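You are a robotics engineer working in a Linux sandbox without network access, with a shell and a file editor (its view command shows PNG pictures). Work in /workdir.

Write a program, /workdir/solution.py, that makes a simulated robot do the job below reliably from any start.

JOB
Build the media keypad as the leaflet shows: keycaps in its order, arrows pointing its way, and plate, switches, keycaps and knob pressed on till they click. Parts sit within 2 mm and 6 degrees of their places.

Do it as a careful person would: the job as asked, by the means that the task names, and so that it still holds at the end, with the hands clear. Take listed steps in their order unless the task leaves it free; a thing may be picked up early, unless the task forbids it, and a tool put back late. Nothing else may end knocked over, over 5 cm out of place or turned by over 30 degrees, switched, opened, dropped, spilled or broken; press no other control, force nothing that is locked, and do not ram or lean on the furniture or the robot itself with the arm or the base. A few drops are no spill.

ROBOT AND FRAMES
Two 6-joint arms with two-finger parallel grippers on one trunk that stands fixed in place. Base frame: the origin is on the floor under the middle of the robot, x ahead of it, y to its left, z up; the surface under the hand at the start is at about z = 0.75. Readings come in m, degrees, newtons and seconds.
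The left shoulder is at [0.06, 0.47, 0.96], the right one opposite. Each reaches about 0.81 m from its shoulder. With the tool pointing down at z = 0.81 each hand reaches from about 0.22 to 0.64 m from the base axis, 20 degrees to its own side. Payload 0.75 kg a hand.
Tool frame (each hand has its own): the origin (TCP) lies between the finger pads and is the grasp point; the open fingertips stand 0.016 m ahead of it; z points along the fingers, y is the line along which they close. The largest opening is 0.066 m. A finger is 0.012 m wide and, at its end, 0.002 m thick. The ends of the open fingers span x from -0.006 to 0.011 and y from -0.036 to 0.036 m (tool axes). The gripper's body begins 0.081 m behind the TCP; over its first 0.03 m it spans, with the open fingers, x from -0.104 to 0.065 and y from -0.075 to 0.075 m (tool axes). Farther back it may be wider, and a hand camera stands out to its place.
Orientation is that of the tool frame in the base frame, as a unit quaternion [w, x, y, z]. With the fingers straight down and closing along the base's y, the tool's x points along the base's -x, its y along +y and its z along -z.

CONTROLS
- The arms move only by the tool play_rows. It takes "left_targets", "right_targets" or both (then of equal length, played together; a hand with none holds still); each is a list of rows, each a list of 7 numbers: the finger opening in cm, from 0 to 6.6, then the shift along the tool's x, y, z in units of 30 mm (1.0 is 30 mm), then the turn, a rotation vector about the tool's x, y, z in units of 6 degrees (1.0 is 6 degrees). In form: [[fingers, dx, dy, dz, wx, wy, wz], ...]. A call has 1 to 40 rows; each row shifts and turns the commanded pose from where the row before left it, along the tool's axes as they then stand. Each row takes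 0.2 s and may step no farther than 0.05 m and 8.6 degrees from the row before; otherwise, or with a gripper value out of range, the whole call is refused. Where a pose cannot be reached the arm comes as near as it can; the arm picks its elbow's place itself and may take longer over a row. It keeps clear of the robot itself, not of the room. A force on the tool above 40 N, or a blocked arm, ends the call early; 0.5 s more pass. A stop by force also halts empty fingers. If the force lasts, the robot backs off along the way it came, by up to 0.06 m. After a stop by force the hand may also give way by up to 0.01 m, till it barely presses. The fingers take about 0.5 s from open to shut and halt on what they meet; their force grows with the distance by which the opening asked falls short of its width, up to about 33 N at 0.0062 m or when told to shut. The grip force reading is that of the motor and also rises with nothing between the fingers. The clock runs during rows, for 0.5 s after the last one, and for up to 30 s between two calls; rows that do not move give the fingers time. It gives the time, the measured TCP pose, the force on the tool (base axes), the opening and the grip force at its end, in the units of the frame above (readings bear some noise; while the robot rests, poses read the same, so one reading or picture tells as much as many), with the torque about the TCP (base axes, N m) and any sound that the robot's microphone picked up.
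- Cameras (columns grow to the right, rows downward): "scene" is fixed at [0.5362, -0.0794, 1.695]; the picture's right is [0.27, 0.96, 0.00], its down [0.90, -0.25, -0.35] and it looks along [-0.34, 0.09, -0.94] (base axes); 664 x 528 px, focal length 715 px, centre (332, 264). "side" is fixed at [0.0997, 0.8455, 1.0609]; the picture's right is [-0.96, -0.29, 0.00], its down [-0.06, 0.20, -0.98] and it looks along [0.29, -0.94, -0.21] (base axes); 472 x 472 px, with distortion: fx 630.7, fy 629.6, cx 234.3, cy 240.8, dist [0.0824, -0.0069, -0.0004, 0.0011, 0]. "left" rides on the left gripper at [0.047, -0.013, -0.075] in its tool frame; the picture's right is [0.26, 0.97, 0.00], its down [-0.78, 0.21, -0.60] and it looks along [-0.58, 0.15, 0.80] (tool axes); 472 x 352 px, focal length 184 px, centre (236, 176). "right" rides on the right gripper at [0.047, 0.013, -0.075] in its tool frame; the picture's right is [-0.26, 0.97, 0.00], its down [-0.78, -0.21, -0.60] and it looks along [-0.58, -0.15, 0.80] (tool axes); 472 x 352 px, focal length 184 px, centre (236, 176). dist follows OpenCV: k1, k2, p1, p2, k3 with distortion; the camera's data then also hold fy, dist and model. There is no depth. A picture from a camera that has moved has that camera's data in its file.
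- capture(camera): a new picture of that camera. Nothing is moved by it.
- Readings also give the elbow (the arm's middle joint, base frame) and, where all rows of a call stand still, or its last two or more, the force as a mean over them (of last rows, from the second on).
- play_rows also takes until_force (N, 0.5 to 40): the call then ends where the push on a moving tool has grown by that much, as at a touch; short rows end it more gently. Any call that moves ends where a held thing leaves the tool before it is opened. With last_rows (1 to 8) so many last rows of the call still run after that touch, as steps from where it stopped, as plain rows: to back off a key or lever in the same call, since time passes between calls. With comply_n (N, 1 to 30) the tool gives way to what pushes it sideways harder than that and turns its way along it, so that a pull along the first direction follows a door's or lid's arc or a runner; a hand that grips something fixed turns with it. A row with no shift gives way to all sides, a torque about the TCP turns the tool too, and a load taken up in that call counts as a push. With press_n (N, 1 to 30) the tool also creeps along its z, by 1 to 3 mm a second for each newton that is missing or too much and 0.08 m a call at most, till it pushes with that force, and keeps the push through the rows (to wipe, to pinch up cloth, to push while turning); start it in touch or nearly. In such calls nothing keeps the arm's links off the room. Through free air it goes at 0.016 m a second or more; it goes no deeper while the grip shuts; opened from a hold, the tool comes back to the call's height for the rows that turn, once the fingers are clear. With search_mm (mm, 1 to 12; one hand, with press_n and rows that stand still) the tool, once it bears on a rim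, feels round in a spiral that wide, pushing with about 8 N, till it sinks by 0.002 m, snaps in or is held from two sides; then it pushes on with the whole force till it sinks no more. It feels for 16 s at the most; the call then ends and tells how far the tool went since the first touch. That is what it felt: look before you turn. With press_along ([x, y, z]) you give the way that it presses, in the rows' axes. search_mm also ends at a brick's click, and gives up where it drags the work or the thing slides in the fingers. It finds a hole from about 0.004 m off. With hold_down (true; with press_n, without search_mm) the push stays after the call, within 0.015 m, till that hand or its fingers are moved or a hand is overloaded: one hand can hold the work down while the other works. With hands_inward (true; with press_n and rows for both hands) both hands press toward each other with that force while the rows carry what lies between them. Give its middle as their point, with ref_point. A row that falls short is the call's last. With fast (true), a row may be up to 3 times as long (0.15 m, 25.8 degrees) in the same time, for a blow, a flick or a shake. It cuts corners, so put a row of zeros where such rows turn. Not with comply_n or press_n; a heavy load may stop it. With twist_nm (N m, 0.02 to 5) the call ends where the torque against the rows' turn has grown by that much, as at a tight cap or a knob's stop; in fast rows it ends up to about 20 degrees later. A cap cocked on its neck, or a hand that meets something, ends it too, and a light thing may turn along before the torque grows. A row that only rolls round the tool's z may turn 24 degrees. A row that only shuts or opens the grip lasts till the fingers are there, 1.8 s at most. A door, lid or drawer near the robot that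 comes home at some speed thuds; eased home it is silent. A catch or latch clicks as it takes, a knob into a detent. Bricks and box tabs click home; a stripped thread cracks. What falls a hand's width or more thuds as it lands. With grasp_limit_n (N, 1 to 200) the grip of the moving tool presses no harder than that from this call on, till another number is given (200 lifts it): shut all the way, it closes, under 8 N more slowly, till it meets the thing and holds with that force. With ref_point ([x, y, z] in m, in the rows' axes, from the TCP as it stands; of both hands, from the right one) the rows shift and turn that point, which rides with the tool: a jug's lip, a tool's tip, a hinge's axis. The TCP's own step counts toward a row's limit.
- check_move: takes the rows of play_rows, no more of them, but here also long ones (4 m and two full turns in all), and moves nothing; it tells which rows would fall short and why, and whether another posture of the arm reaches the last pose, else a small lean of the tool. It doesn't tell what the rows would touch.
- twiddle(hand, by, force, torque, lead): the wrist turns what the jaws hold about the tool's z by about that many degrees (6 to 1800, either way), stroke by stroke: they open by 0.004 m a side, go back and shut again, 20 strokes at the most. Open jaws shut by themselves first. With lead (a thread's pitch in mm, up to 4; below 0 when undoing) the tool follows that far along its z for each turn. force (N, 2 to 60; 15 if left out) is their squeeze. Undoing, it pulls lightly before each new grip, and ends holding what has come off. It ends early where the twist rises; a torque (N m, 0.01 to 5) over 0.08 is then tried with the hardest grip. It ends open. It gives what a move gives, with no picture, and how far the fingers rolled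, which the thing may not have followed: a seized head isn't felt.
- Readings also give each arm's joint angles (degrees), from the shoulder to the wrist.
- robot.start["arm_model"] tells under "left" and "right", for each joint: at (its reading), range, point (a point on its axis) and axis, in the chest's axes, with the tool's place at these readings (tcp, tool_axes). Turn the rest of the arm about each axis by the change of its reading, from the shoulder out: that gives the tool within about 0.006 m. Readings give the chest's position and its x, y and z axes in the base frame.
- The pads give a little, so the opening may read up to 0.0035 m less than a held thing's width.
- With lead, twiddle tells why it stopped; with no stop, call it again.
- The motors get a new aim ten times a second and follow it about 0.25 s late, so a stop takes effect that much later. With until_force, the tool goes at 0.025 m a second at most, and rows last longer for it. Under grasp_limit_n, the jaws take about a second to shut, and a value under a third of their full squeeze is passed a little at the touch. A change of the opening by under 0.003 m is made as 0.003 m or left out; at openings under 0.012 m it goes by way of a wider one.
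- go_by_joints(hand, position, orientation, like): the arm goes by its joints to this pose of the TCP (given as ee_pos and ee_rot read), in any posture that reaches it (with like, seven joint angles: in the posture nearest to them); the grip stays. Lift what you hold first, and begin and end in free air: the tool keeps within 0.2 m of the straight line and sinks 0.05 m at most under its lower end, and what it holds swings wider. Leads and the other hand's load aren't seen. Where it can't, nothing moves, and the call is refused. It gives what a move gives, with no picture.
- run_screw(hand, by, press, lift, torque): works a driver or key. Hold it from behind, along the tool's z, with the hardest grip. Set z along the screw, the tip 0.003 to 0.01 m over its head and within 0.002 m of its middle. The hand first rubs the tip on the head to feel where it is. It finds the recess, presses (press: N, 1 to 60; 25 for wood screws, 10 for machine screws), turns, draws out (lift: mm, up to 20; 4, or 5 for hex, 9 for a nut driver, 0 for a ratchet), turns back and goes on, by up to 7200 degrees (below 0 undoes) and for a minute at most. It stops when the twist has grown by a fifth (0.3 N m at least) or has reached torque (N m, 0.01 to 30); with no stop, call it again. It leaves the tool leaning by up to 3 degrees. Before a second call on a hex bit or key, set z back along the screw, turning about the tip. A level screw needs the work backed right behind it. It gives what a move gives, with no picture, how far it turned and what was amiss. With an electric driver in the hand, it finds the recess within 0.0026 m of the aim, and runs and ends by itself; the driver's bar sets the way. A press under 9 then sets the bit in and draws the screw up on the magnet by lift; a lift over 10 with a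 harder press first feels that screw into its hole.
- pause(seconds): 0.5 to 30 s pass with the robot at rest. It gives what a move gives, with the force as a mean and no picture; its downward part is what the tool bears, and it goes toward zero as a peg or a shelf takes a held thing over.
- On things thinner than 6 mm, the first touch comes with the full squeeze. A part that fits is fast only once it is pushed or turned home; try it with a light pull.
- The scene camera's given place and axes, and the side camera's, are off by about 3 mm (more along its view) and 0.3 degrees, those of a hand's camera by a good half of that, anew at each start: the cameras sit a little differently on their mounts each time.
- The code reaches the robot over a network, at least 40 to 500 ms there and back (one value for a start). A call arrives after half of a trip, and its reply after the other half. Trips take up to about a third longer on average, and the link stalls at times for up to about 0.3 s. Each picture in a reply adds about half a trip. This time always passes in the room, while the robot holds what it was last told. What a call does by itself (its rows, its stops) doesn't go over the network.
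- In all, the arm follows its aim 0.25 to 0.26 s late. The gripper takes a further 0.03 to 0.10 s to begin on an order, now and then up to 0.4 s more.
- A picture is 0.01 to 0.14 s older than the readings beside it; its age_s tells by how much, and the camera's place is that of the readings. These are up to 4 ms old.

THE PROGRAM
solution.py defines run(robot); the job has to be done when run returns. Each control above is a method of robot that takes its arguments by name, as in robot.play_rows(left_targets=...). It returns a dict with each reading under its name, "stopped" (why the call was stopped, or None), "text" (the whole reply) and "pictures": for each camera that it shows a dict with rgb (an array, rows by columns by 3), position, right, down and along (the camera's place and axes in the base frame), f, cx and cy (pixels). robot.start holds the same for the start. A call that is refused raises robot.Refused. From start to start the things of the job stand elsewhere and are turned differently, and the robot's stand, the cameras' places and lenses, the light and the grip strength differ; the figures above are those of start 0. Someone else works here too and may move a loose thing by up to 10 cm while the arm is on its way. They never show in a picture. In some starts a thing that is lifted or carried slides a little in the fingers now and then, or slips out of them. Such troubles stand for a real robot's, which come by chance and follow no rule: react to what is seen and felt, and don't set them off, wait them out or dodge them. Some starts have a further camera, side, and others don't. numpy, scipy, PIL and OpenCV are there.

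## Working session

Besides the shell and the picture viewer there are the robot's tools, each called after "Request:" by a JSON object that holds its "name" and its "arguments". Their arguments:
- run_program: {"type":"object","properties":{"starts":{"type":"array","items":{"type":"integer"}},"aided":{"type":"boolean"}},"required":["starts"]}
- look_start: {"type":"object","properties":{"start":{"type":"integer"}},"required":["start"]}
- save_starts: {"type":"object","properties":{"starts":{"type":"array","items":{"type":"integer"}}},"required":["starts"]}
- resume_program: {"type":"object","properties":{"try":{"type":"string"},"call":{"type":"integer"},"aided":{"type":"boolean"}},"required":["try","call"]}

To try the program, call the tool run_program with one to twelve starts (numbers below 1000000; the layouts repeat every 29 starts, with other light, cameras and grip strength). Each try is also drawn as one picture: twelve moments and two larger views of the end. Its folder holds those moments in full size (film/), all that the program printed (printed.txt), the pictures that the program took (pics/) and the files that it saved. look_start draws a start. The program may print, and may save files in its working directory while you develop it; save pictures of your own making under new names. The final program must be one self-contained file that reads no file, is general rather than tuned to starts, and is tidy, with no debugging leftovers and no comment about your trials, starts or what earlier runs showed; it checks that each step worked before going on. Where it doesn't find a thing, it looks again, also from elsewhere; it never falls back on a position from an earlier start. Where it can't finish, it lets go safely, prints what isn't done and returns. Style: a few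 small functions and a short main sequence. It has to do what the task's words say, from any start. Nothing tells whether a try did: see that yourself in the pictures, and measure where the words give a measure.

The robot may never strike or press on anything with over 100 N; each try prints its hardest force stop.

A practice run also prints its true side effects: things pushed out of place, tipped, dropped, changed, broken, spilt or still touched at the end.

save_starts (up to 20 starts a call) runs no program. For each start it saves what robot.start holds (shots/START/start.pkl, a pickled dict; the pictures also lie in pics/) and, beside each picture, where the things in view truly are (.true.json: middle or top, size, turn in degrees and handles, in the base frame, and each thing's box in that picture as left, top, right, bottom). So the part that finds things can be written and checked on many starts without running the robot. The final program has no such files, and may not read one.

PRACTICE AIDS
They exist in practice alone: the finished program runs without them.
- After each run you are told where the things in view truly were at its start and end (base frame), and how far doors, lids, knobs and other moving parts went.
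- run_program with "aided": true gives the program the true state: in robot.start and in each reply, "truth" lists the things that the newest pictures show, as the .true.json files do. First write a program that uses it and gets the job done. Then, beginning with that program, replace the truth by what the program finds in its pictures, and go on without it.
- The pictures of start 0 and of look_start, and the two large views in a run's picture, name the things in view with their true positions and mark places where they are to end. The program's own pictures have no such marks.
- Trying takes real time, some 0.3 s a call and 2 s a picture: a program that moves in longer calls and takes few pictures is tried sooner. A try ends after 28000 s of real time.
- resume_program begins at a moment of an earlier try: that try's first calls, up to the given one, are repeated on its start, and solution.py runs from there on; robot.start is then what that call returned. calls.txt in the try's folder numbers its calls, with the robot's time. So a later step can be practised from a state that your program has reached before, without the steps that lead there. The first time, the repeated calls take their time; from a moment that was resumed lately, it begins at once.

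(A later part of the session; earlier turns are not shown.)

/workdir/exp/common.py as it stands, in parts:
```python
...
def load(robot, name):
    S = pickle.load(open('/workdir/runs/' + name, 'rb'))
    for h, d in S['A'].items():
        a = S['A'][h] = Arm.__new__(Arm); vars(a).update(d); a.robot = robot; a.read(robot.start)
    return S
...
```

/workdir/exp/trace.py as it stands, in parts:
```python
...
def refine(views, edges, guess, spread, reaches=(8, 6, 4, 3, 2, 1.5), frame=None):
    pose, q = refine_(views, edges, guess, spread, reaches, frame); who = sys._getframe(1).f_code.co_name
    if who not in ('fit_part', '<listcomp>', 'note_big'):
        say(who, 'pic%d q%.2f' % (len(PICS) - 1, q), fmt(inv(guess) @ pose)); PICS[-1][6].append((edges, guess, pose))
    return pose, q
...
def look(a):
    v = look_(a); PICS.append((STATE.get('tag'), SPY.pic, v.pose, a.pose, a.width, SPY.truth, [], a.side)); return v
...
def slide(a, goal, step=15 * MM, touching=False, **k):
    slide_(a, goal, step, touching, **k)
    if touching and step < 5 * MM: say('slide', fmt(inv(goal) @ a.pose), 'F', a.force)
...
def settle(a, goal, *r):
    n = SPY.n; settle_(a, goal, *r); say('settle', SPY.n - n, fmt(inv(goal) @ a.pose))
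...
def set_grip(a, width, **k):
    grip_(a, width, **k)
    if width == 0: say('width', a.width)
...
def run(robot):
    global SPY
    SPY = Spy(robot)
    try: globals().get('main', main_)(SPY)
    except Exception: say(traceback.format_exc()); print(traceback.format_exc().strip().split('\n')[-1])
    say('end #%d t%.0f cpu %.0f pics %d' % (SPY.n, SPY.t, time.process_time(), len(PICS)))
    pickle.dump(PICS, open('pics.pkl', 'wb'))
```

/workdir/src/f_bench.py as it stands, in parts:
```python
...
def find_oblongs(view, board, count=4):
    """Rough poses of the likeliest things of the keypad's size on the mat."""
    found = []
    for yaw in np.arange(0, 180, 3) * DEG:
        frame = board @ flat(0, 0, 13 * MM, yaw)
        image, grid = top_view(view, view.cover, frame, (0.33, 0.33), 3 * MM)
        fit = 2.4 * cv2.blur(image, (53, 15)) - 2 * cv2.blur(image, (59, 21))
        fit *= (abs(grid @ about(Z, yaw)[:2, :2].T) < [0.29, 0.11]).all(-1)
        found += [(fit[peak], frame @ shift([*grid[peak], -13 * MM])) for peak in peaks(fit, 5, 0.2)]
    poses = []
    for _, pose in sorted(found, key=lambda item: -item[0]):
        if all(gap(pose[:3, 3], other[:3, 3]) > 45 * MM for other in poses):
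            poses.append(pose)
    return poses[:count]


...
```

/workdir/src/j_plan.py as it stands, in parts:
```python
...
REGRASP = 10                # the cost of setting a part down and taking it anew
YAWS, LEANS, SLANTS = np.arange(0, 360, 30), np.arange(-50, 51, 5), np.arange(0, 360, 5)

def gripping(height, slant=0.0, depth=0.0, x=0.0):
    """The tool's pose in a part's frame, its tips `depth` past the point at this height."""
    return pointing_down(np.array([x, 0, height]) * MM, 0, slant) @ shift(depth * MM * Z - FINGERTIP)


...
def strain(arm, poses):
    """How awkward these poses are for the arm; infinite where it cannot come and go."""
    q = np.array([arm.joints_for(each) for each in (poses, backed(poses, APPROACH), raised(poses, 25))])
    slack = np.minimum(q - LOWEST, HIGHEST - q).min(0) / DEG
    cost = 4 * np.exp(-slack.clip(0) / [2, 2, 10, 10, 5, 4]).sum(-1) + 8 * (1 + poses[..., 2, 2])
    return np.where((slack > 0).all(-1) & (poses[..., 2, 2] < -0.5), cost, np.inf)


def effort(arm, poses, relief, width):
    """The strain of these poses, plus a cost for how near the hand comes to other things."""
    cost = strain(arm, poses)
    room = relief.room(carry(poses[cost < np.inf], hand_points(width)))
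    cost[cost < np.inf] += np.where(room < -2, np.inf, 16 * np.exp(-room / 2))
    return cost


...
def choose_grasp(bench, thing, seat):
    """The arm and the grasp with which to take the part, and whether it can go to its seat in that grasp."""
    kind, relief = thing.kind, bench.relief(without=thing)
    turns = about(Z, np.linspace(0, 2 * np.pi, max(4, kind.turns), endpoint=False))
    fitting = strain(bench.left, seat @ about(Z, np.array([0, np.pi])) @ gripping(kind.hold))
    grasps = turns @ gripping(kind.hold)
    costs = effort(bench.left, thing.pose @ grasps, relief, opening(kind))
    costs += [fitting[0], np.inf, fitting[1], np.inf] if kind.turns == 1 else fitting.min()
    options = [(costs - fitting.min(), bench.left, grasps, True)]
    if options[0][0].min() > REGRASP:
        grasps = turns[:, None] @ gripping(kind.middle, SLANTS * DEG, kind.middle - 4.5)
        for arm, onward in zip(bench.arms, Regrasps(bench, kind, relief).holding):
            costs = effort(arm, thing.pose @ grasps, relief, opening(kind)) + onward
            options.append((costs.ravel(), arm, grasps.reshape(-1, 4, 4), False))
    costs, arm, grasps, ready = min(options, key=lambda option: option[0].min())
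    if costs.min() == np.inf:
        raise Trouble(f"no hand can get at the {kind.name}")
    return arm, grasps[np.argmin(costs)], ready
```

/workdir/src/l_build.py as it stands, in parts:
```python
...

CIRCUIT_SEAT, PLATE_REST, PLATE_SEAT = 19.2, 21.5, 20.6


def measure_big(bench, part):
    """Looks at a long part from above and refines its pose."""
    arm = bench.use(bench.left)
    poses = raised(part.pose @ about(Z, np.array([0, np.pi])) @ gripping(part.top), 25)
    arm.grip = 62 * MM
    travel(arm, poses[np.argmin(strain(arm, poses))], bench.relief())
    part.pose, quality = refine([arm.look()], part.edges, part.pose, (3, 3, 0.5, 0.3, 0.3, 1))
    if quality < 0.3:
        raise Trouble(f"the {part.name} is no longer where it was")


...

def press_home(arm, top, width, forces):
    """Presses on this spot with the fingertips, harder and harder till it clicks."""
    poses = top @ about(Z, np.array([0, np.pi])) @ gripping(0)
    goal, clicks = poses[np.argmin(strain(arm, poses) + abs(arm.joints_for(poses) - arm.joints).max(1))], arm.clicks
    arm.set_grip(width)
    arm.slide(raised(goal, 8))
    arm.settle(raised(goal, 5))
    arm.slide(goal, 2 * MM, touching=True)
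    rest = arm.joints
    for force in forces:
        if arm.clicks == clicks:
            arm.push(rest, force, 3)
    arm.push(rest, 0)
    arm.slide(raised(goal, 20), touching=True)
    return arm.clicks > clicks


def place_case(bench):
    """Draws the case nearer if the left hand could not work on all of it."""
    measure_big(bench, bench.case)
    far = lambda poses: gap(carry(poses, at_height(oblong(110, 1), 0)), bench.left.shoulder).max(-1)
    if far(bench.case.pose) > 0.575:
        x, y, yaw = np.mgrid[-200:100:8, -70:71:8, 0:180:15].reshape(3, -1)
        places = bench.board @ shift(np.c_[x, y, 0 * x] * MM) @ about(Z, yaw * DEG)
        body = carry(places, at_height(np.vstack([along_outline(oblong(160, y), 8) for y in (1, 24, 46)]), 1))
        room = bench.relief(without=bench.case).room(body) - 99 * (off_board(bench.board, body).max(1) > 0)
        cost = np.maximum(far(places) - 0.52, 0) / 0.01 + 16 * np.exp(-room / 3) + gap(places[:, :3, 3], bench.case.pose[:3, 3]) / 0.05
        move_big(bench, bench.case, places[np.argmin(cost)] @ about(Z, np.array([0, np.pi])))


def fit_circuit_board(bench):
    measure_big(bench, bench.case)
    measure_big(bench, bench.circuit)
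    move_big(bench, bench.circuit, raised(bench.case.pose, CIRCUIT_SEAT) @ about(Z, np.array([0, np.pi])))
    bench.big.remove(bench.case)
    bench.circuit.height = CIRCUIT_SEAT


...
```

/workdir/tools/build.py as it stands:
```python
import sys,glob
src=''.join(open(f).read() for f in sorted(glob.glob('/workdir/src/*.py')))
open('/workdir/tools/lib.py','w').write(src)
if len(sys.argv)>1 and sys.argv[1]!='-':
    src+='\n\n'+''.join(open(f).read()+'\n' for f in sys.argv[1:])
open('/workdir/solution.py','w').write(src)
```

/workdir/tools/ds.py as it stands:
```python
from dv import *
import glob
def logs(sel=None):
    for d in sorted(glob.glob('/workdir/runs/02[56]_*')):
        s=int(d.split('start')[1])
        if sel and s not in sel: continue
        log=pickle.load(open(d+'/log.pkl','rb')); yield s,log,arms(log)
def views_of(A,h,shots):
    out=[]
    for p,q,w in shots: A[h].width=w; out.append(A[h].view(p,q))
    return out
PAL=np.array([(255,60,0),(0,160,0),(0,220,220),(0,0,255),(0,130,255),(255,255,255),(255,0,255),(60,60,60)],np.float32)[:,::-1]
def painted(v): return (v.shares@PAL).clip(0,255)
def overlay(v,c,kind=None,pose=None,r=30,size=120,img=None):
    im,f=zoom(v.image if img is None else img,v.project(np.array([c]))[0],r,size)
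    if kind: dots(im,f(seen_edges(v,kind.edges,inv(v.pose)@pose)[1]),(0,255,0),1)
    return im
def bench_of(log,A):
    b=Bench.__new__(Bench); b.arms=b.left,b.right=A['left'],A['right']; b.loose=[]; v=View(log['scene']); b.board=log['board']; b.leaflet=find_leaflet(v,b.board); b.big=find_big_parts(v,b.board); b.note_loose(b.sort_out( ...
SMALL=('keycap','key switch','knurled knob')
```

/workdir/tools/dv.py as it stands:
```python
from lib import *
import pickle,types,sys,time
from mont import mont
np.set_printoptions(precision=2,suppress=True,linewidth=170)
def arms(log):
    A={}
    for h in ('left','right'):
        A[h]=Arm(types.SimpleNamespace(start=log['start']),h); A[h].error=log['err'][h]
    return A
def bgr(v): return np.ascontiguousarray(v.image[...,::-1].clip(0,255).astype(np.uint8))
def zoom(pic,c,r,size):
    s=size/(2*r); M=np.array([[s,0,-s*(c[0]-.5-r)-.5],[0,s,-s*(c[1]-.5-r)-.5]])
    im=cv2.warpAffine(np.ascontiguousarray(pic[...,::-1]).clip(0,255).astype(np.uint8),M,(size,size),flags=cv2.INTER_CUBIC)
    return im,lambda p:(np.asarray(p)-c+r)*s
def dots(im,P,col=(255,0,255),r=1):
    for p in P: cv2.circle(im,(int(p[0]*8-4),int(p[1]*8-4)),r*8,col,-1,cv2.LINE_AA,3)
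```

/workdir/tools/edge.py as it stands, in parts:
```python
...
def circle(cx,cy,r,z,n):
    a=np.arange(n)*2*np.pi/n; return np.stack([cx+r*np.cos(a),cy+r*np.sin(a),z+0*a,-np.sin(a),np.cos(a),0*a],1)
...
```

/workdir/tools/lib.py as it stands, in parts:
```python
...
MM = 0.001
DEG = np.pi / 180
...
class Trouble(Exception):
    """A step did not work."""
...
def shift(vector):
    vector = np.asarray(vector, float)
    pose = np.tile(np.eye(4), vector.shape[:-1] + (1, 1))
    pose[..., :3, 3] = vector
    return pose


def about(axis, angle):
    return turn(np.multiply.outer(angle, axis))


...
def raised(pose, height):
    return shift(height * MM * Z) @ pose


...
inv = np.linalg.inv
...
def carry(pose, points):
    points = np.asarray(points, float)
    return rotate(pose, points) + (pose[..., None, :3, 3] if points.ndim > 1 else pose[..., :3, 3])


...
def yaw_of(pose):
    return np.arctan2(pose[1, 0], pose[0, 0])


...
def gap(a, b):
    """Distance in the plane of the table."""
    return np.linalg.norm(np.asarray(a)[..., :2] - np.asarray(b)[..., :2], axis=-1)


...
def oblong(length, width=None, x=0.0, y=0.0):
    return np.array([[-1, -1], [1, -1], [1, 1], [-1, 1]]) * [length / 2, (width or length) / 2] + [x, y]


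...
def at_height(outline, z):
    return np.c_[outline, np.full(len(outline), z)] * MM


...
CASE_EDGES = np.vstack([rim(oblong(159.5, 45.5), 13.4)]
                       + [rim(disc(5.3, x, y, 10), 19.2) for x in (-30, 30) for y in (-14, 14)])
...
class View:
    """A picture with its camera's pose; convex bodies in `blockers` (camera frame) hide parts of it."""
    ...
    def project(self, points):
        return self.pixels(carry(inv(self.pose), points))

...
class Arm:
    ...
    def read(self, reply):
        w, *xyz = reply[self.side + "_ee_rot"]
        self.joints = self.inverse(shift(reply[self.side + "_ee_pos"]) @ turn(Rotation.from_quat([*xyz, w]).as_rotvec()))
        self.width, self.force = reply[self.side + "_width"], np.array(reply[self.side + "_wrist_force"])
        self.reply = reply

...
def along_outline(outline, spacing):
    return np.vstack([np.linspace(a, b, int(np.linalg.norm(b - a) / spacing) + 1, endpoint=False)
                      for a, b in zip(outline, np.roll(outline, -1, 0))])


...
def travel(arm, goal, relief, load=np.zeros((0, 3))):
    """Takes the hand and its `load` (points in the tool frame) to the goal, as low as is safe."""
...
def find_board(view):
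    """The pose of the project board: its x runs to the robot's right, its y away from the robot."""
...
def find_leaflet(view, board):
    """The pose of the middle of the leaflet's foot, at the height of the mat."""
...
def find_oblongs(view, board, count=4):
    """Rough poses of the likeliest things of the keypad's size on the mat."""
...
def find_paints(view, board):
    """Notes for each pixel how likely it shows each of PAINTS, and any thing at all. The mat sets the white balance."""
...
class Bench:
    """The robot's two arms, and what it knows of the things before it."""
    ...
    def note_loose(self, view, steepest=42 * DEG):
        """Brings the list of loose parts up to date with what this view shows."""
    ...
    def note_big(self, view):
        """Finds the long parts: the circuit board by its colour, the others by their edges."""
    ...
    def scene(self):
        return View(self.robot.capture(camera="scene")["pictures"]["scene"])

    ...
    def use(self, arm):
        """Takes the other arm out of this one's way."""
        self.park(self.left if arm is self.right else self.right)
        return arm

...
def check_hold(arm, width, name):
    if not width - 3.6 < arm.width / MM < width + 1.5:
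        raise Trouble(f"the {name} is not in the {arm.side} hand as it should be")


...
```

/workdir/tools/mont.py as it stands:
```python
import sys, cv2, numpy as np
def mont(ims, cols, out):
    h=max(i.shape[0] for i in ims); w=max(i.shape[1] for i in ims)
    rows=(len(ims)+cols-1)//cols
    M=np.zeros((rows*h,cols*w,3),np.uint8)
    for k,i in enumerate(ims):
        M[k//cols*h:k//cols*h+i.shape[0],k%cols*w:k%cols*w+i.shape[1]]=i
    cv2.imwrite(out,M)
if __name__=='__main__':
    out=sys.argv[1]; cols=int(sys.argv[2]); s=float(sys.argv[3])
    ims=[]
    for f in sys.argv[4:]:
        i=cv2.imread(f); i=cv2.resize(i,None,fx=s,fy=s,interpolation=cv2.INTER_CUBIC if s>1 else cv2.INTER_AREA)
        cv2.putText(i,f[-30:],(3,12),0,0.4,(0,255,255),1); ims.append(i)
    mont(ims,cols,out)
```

View /workdir/tmp/a.png

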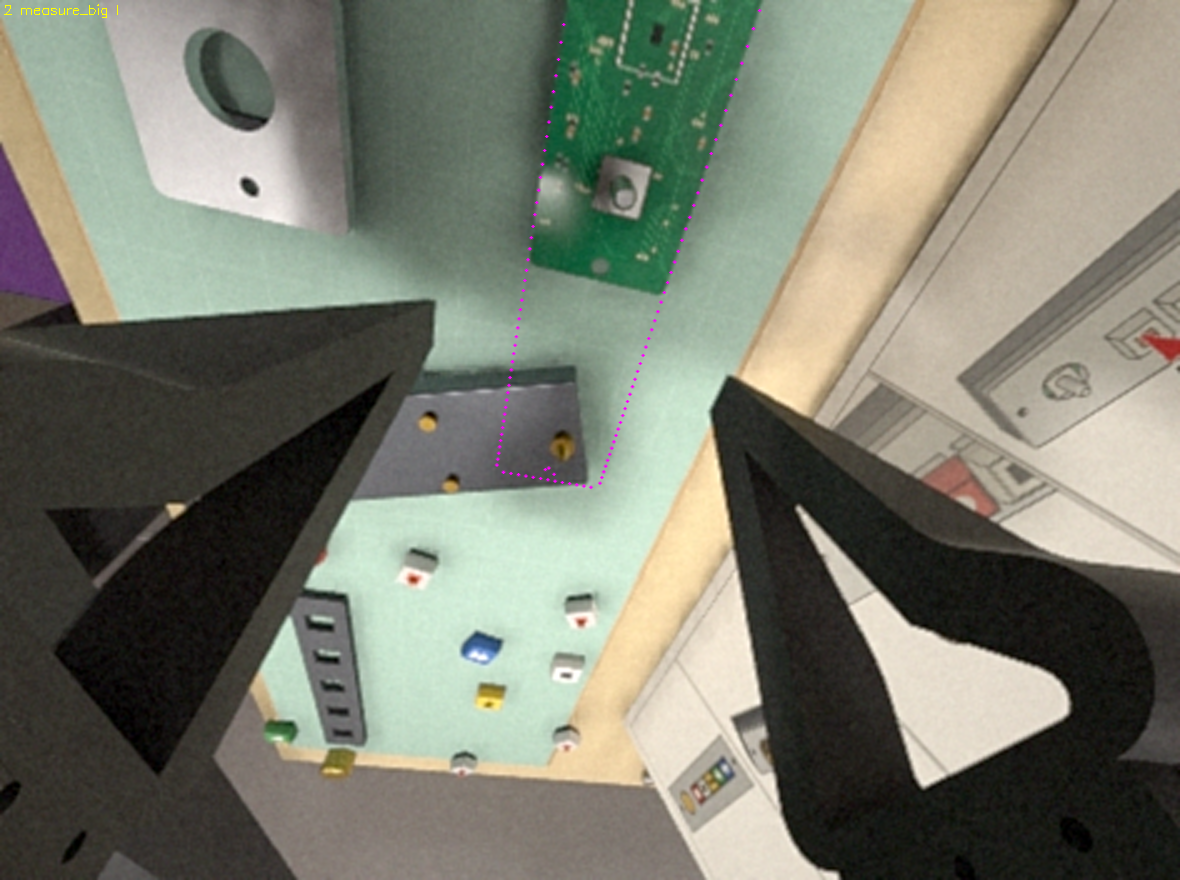

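```bash
cd /workdir/tools; ls ../runs/027_start8 ../runs/027_start8/pics | head -30; cat > sc.py <<'E'
from dv import *
import glob,json
from PIL import Image
def scene_of(d,k=0):
    f=sorted(glob.glob(d+'/pics/*scene.png'))[k]; j=json.load(open(f[:-4]+'.json')); j['rgb']=np.array(Image.open(f).convert('RGB')); return j
if __name__=='__main__':
    d=glob.glob(f'/workdir/runs/{sys.argv[1]}*')[0]; v=View(scene_of(d,int(sys.argv[2]))); b=Bench(types.SimpleNamespace(start=pickle.load(open('/workdir/shots/0/start.pkl','rb'))))
    b.board,q=find_board(v); b.leaflet=find_leaflet(v,b.board); find_paints(v,b.board); cov=v.cover.copy(); R=find_oblongs(v,b.board); b.note_big(v); b.note_loose(v,70*DEG)
    im=bgr(v); im2=cv2.cvtColor((cov*255).astype(np.uint8),cv2.COLOR_GRAY2BGR)
    for p in R: dots(im2,v.project(carry(p,CASE_EDGES[:,:3])),(0,0,255))
    for p in b.big: dots(im,v.project(carry(p.pose,p.edges[:,:3])),(255,0,255))
    for t in b.loose: cv2.circle(im,tuple(v.project(t.point).astype(int).tolist()),12,(0,255,255))
    cv2.imwrite('/workdir/tmp/a.png',np.hstack([im,im2]))
E
python3 sc.py 027_start8 1 || python3 sc.py 027_start8 0
```

```text
../runs/027_start8:
calls.txt
ck46.pkl
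film
film.png
out.txt
pics
pics.pkl
printed.txt
solution.py

../runs/027_start8/pics:
000_left.json
000_left.png
000_right.json
000_right.png
000_scene.json
000_scene.png
000_side.json
000_side.png
003_scene.json
003_scene.png
005_right.json
005_right.png
008_right.json
008_right.png
010_right.json
010_right.png
012_right.json
012_right.png
```

View /workdir/tmp/a.png

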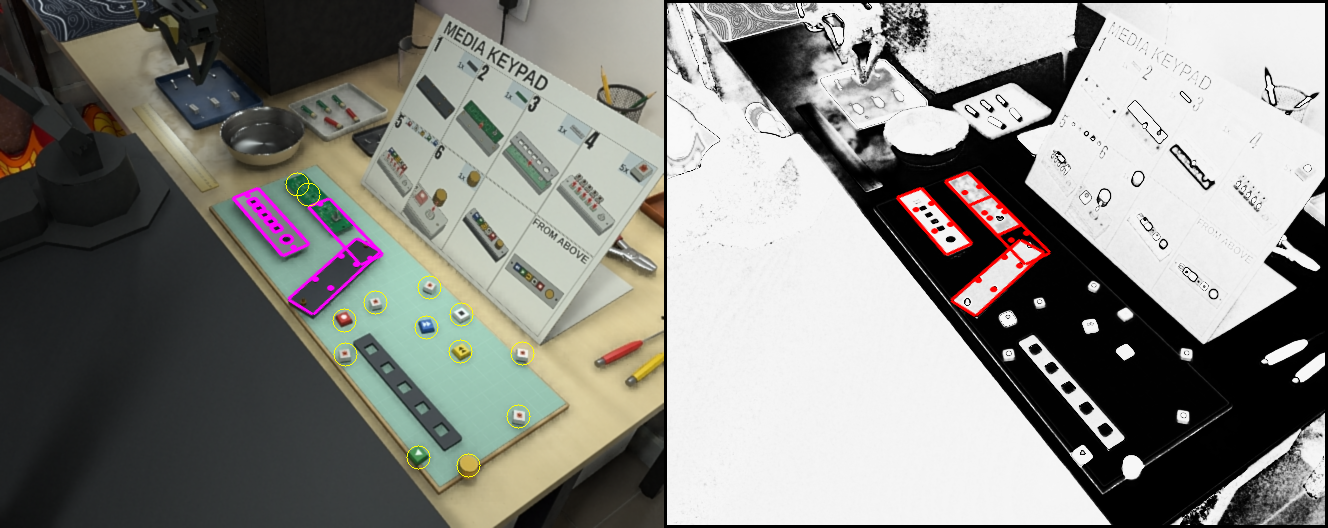

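```bash
cd /workdir; python3 - <<'E'
p='src/f_bench.py'; s=open(p).read()
s=s.replace('''    poses = []
    for _, pose in sorted(found, key=lambda item: -item[0]):
        if all(gap(pose[:3, 3], other[:3, 3]) > 45 * MM for other in poses):
            poses.append(pose)
''','''    poses, axis = [], np.outer(np.arange(-60, 61, 10) * MM, X)
    for _, pose in sorted(found, key=lambda item: -item[0]):
        if all(gap(carry(pose, axis)[:, None], carry(other, axis)).min() > 28 * MM for other in poses):
            poses.append(pose)
''')
open(p,'w').write(s)
p='src/l_build.py'; s=open(p).read()
a=s.index('def measure_big('); b=s.index('def press_home(')
s=s[:a]+'''HALF_TURNS = about(Z, np.array([0, np.pi]))


def measure_big(bench, part, tool):
    """Refines the pose of a long part from a picture of its whole length, with the hand turned as `tool` is."""
    arm = bench.use(bench.left)
    poses = raised(part.pose @ HALF_TURNS @ gripping(22, x=-38), 12)
    poses = np.concatenate([poses @ shift([-back * MM, 0, 0]) for back in (0, 20, 40)])
    arm.grip = 62 * MM
    travel(arm, poses[np.argmin(strain(arm, poses) - 20 * poses[:, :3, 0] @ tool[:3, 0] + [0, 0, 4, 4, 8, 8])], bench.relief())
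    part.pose, quality = refine([arm.look()], part.edges, part.pose, (3, 3, 1.5, 0.3, 0.3, 1))
    if quality < 0.3:
        raise Trouble(f"the {part.name} is no longer where it was")


def move_big(bench, part, places, base=None):
    """Carries a long part to the handiest of these places, which lie on the part `base` if one is given."""
    arm, relief = bench.left, bench.relief(without=part)
    frame = lambda: base.pose if base else np.eye(4)
    grasps = np.concatenate([HALF_TURNS @ gripping(part.hold, x=x) for x in (0, -15, 15)])
    costs = effort(arm, part.pose @ grasps, relief, 60 * MM) + abs(grasps[:, 0, 3]) / 0.01
    costs = costs + strain(arm, frame() @ places[:, None] @ grasps)
    if costs.min() == np.inf:
        raise Trouble(f"the left hand cannot get at the {part.name}")
    place, grasp = np.unravel_index(np.argmin(costs), costs.shape)
    place, grasp = places[place], grasps[grasp]
    if base:
        measure_big(bench, base, base.pose @ place @ grasp)
    measure_big(bench, part, part.pose @ grasp)
    arm.slide(raised(part.pose @ grasp, 14))
    arm.settle(part.pose @ grasp, MM)
    arm.set_grip(0)
    check_hold(arm, part.width, part.name)
    held, place = inv(arm.pose) @ part.pose, frame() @ place
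    arm.slide(raised(arm.pose, 45), touching=True)
    travel(arm, raised(place @ inv(held), 25), relief, carry(held, at_height(along_outline(oblong(160, 46), 8), 0)))
    arm.slide(raised(place @ inv(held), 14))
    check_hold(arm, part.width, part.name)
    pose, quality = refine([arm.look()], part.edges, arm.pose @ held, (2, 1, 2, 1, 2, 1))
    goal = place @ inv(pose) @ arm.pose
    arm.settle(raised(goal, 9))
    arm.slide(raised(goal, -1.5), 1.5 * MM, touching=True)
    arm.set_grip((part.width + 9) * MM)
    arm.slide(raised(goal, 35), touching=True)
    part.pose = place


'''+s[b:]
s=s.replace('''    measure_big(bench, bench.case)
    far =''','''    far =''')
s=s.replace('''places[np.argmin(cost)] @ about(Z, np.array([0, np.pi])))''','places[np.argmin(cost)] @ HALF_TURNS)')
s=s.replace('''    measure_big(bench, bench.case)
    measure_big(bench, bench.circuit)
    move_big(bench, bench.circuit, raised(bench.case.pose, CIRCUIT_SEAT) @ about(Z, np.array([0, np.pi])))''','''    move_big(bench, bench.circuit, raised(HALF_TURNS, CIRCUIT_SEAT), bench.case)''')
s=s.replace('''    measure_big(bench, bench.circuit)
    measure_big(bench, bench.plate)
    move_big(bench, bench.plate, raised(bench.circuit.pose, PLATE_REST - CIRCUIT_SEAT)[None])''','''    move_big(bench, bench.plate, raised(HALF_TURNS[:1], PLATE_REST - CIRCUIT_SEAT), bench.circuit)''')
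s=s.replace("top @ about(Z, np.array([0, np.pi])) @","top @ HALF_TURNS @")
s=s.replace('''HALF_TURNS = about(Z, np.array([0, np.pi]))


''','').replace('19.2, 21.5, 20.6\n\n\n','19.2, 21.5, 20.6\n\n\n')
open(p,'w').write(s)
p='src/j_plan.py'; s=open(p).read()
s=s.replace("seat @ about(Z, np.array([0, np.pi])) @","seat @ HALF_TURNS @").replace("YAWS, LEANS, SLANTS =","HALF_TURNS = about(Z, np.array([0, np.pi]))\nYAWS, LEANS, SLANTS =")
open(p,'w').write(s)
E
sed -i 's/except Exception: say(traceback.format_exc()); print/except Trouble as e: print(e)\n    except Exception: say(traceback.format_exc()); print/' exp/trace.py
python3 tools/build.py exp/trace.py; cd tools; python3 - <<'E'
from ds import *
from sc import scene_of
import glob
L=[(s,log['scene'],log['things']) for s,log,A in logs()]
for s,pic,T in L+[(8,scene_of('/workdir/runs/027_start8',1),None)]:
    v=View(pic); b=Bench(types.SimpleNamespace(start=pickle.load(open('/workdir/shots/0/start.pkl','rb')))); b.board,q=find_board(v); b.leaflet=find_leaflet(v,b.board); b.note_big(v)
    print(s,[np.r_[(inv(b.board)@p.pose)[:2,3]/MM,yaw_of(inv(b.board)@p.pose)/DEG].round(1) for p in b.big])
E
```

```text
31 [array([-195.,   45.,   -0.]), array([-195.1,  -45.2,   -0. ]), array([ 17.8,  64. , 169.7])]
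49 [array([-195.2,   44.9,    0. ]), array([-195.3,  -44.9,   -0. ]), array([-36.2,  -4.5, -95.8])]
29 [array([-198.5,   44.7,    0.1]), array([-197.8,  -46.1,    0.2]), array([-36.1,  10.5, -87. ])]
33 [array([-195. ,   45.3,    0.1]), array([-195.2,  -44.9,   -0. ]), array([ 12.1,  21.1, 119.4])]
34 [array([-198.3,   45.9,    0.1]), array([-198.6,  -44.7,   -0.1]), array([   9. ,   -9.1, -113.5])]
36 [array([-194.4,   45. ,   -0. ]), array([-194.4,  -45.1,    0. ]), array([-20.1,  -6. , -75.1])]
39 [array([-195.4,   45. ,   -0.4]), array([-195.9,  -44.5,   -0.1]), array([-15.9, -19.7, -93.4])]
41 [array([-195.2,   44.3,    0.1]), array([-195.4,  -45. ,    0. ]), array([ -1.3,  55.1, 180. ])]
42 [array([-194.6,   44.9,    0.2]), array([-194.7,  -44.8,   -0. ]), array([-40.7,   1.3, -96.5])]
51 [array([-194.1,   44.9,   -0.1]), array([-194.4,  -45. ,   -0. ]), array([ -0.2,  53.6, 179.9])]
53 [array([-195.5,   45.2,   -0.2]), array([-195.9,  -44.3,   -0.2]), array([-60.1,  -3.1, -76.8])]
55 [array([-195.,   45.,   -0.]), array([-195.1,  -45.1,    0. ]), array([-43.6, -13.5,  84.1])]
8 [array([-196.3,   44.9,    0.2]), array([-196.7,  -44.9,   -0. ]), array([-40.7, -22.7, 108.4])]
```

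Request:
{"name": "run_program", "arguments": {"starts": [8,16], "aided": true}}

```text
start 8: the program ran to its end; ended at 456 s after 362 calls; force stops 0; side effects: none; picture: runs/028_start8/film.png
truly, at the start (base frame, m): keypad case middle [0.306, 0.196, 0.774], turned -162.0 degrees; keypad circuit board middle [0.375, 0.35, 0.779], turned -90.0 degrees; switch plate middle [0.285, 0.351, 0.771], turned -90.0 degrees; key switch middle [0.406, 0.105, 0.768], turned -66.0 degrees; key switch middle [0.237, 0.072, 0.768], turned 155.0 degrees; key switch middle [0.323, 0.123, 0.768], turned -108.0 degrees; key switch middle [0.36, -0.121, 0.768], turned -45.0 degrees; key switch middle [0.43, -0.055, 0.768], turned -45.0 degrees; keycap middle [0.359, 0.053, 0.765], turned 158.0 degrees; keycap middle [0.228, -0.092, 0.765], turned -178.0 degrees; keycap middle [0.37, -0.006, 0.765], turned 89.0 degrees; keycap middle [0.411, 0.042, 0.765], turned 180.0 degrees; keycap middle [0.272, 0.126, 0.765], turned 83.0 degrees; knurled knob middle [0.265, -0.136, 0.769], turned 34.0 degrees; project board middle [0.329, 0.156, 0.759], turned -90.0 degrees; precision screwdriver middle [0.573, -0.121, 0.756], turned -6.0 degrees
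truly, at the end (base frame, m): keypad case middle [0.306, 0.196, 0.774], turned -162.0 degrees; keypad circuit board middle [0.306, 0.196, 0.79], turned 18.0 degrees; switch plate middle [0.306, 0.196, 0.784], turned 18.0 degrees; key switch middle [0.255, 0.179, 0.789], turned 108.0 degrees; key switch middle [0.309, 0.197, 0.789], turned 17.0 degrees; key switch middle [0.291, 0.191, 0.789], turned -72.0 degrees; key switch middle [0.273, 0.185, 0.789], turned -162.0 degrees; key switch middle [0.327, 0.203, 0.789], turned -72.0 degrees; keycap middle [0.258, 0.171, 0.796], turned 18.0 degrees; keycap middle [0.228, -0.092, 0.765], turned -178.0 degrees; keycap middle [0.37, -0.006, 0.765], turned 89.0 degrees; keycap middle [0.411, 0.042, 0.765], turned 180.0 degrees; keycap middle [0.272, 0.126, 0.765], turned 83.0 degrees; knurled knob middle [0.265, -0.136, 0.769], turned 34.0 degrees; project board middle [0.329, 0.156, 0.759], turned -90.0 degrees; leaflet middle [0.568, 0.16, 0.883], turned -90.0 degrees
the blue keycap did not click

start 16: the program ran to its end; ended at 126 s after 102 calls; force stops 2, the hardest at 44 N; side effects: none; picture: runs/028_start16/film.png
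truly, at the start (base frame, m): keypad case middle [0.276, 0.177, 0.774], turned -105.0 degrees; keypad circuit board middle [0.385, 0.355, 0.779], turned -90.0 degrees; switch plate middle [0.295, 0.355, 0.771], turned -90.0 degrees; key switch middle [0.246, 0.062, 0.768], turned 28.0 degrees; key switch middle [0.36, 0.104, 0.768], turned -97.0 degrees; key switch middle [0.318, -0.109, 0.768], turned 114.0 degrees; key switch middle [0.347, -0.005, 0.768], turned -83.0 degrees; key switch middle [0.24, 0.016, 0.768], turned -35.0 degrees; keycap middle [0.334, -0.057, 0.765], turned -163.0 degrees; keycap middle [0.238, -0.036, 0.765], turned 19.0 degrees; keycap middle [0.403, -0.145, 0.754], turned 180.0 degrees; keycap middle [0.428, 0.079, 0.765], turned -66.0 degrees; keycap middle [0.381, -0.033, 0.765], turned 63.0 degrees; knurled knob middle [0.244, -0.119, 0.769], turned -175.0 degrees; project board middle [0.34, 0.16, 0.759], turned -90.0 degrees; leaflet middle [0.561, 0.167, 0.883], turned -91.0 degrees
truly, at the end (base frame, m): keypad case middle [0.276, 0.177, 0.774], turned -105.0 degrees; keypad circuit board middle [0.276, 0.177, 0.79], turned -104.0 degrees; switch plate middle [0.278, 0.18, 0.789], turned -105.0 degrees; key switch middle [0.246, 0.062, 0.768], turned 28.0 degrees; key switch middle [0.36, 0.104, 0.768], turned -97.0 degrees; key switch middle [0.318, -0.109, 0.768], turned 114.0 degrees; key switch middle [0.347, -0.005, 0.768], turned -83.0 degrees; key switch middle [0.24, 0.016, 0.768], turned -35.0 degrees; keycap middle [0.334, -0.057, 0.765], turned -163.0 degrees; keycap middle [0.238, -0.036, 0.765], turned 19.0 degrees; keycap middle [0.403, -0.145, 0.754], turned 180.0 degrees; keycap middle [0.428, 0.079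, 0.765], turned -66.0 degrees; keycap middle [0.381, -0.033, 0.765], turned 63.0 degrees; knurled knob middle [0.244, -0.119, 0.769], turned -175.0 degrees; project board middle [0.34, 0.16, 0.759], turned -90.0 degrees; leaflet middle [0.561, 0.167, 0.883], turned -91.0 degrees
the plate did not click
```

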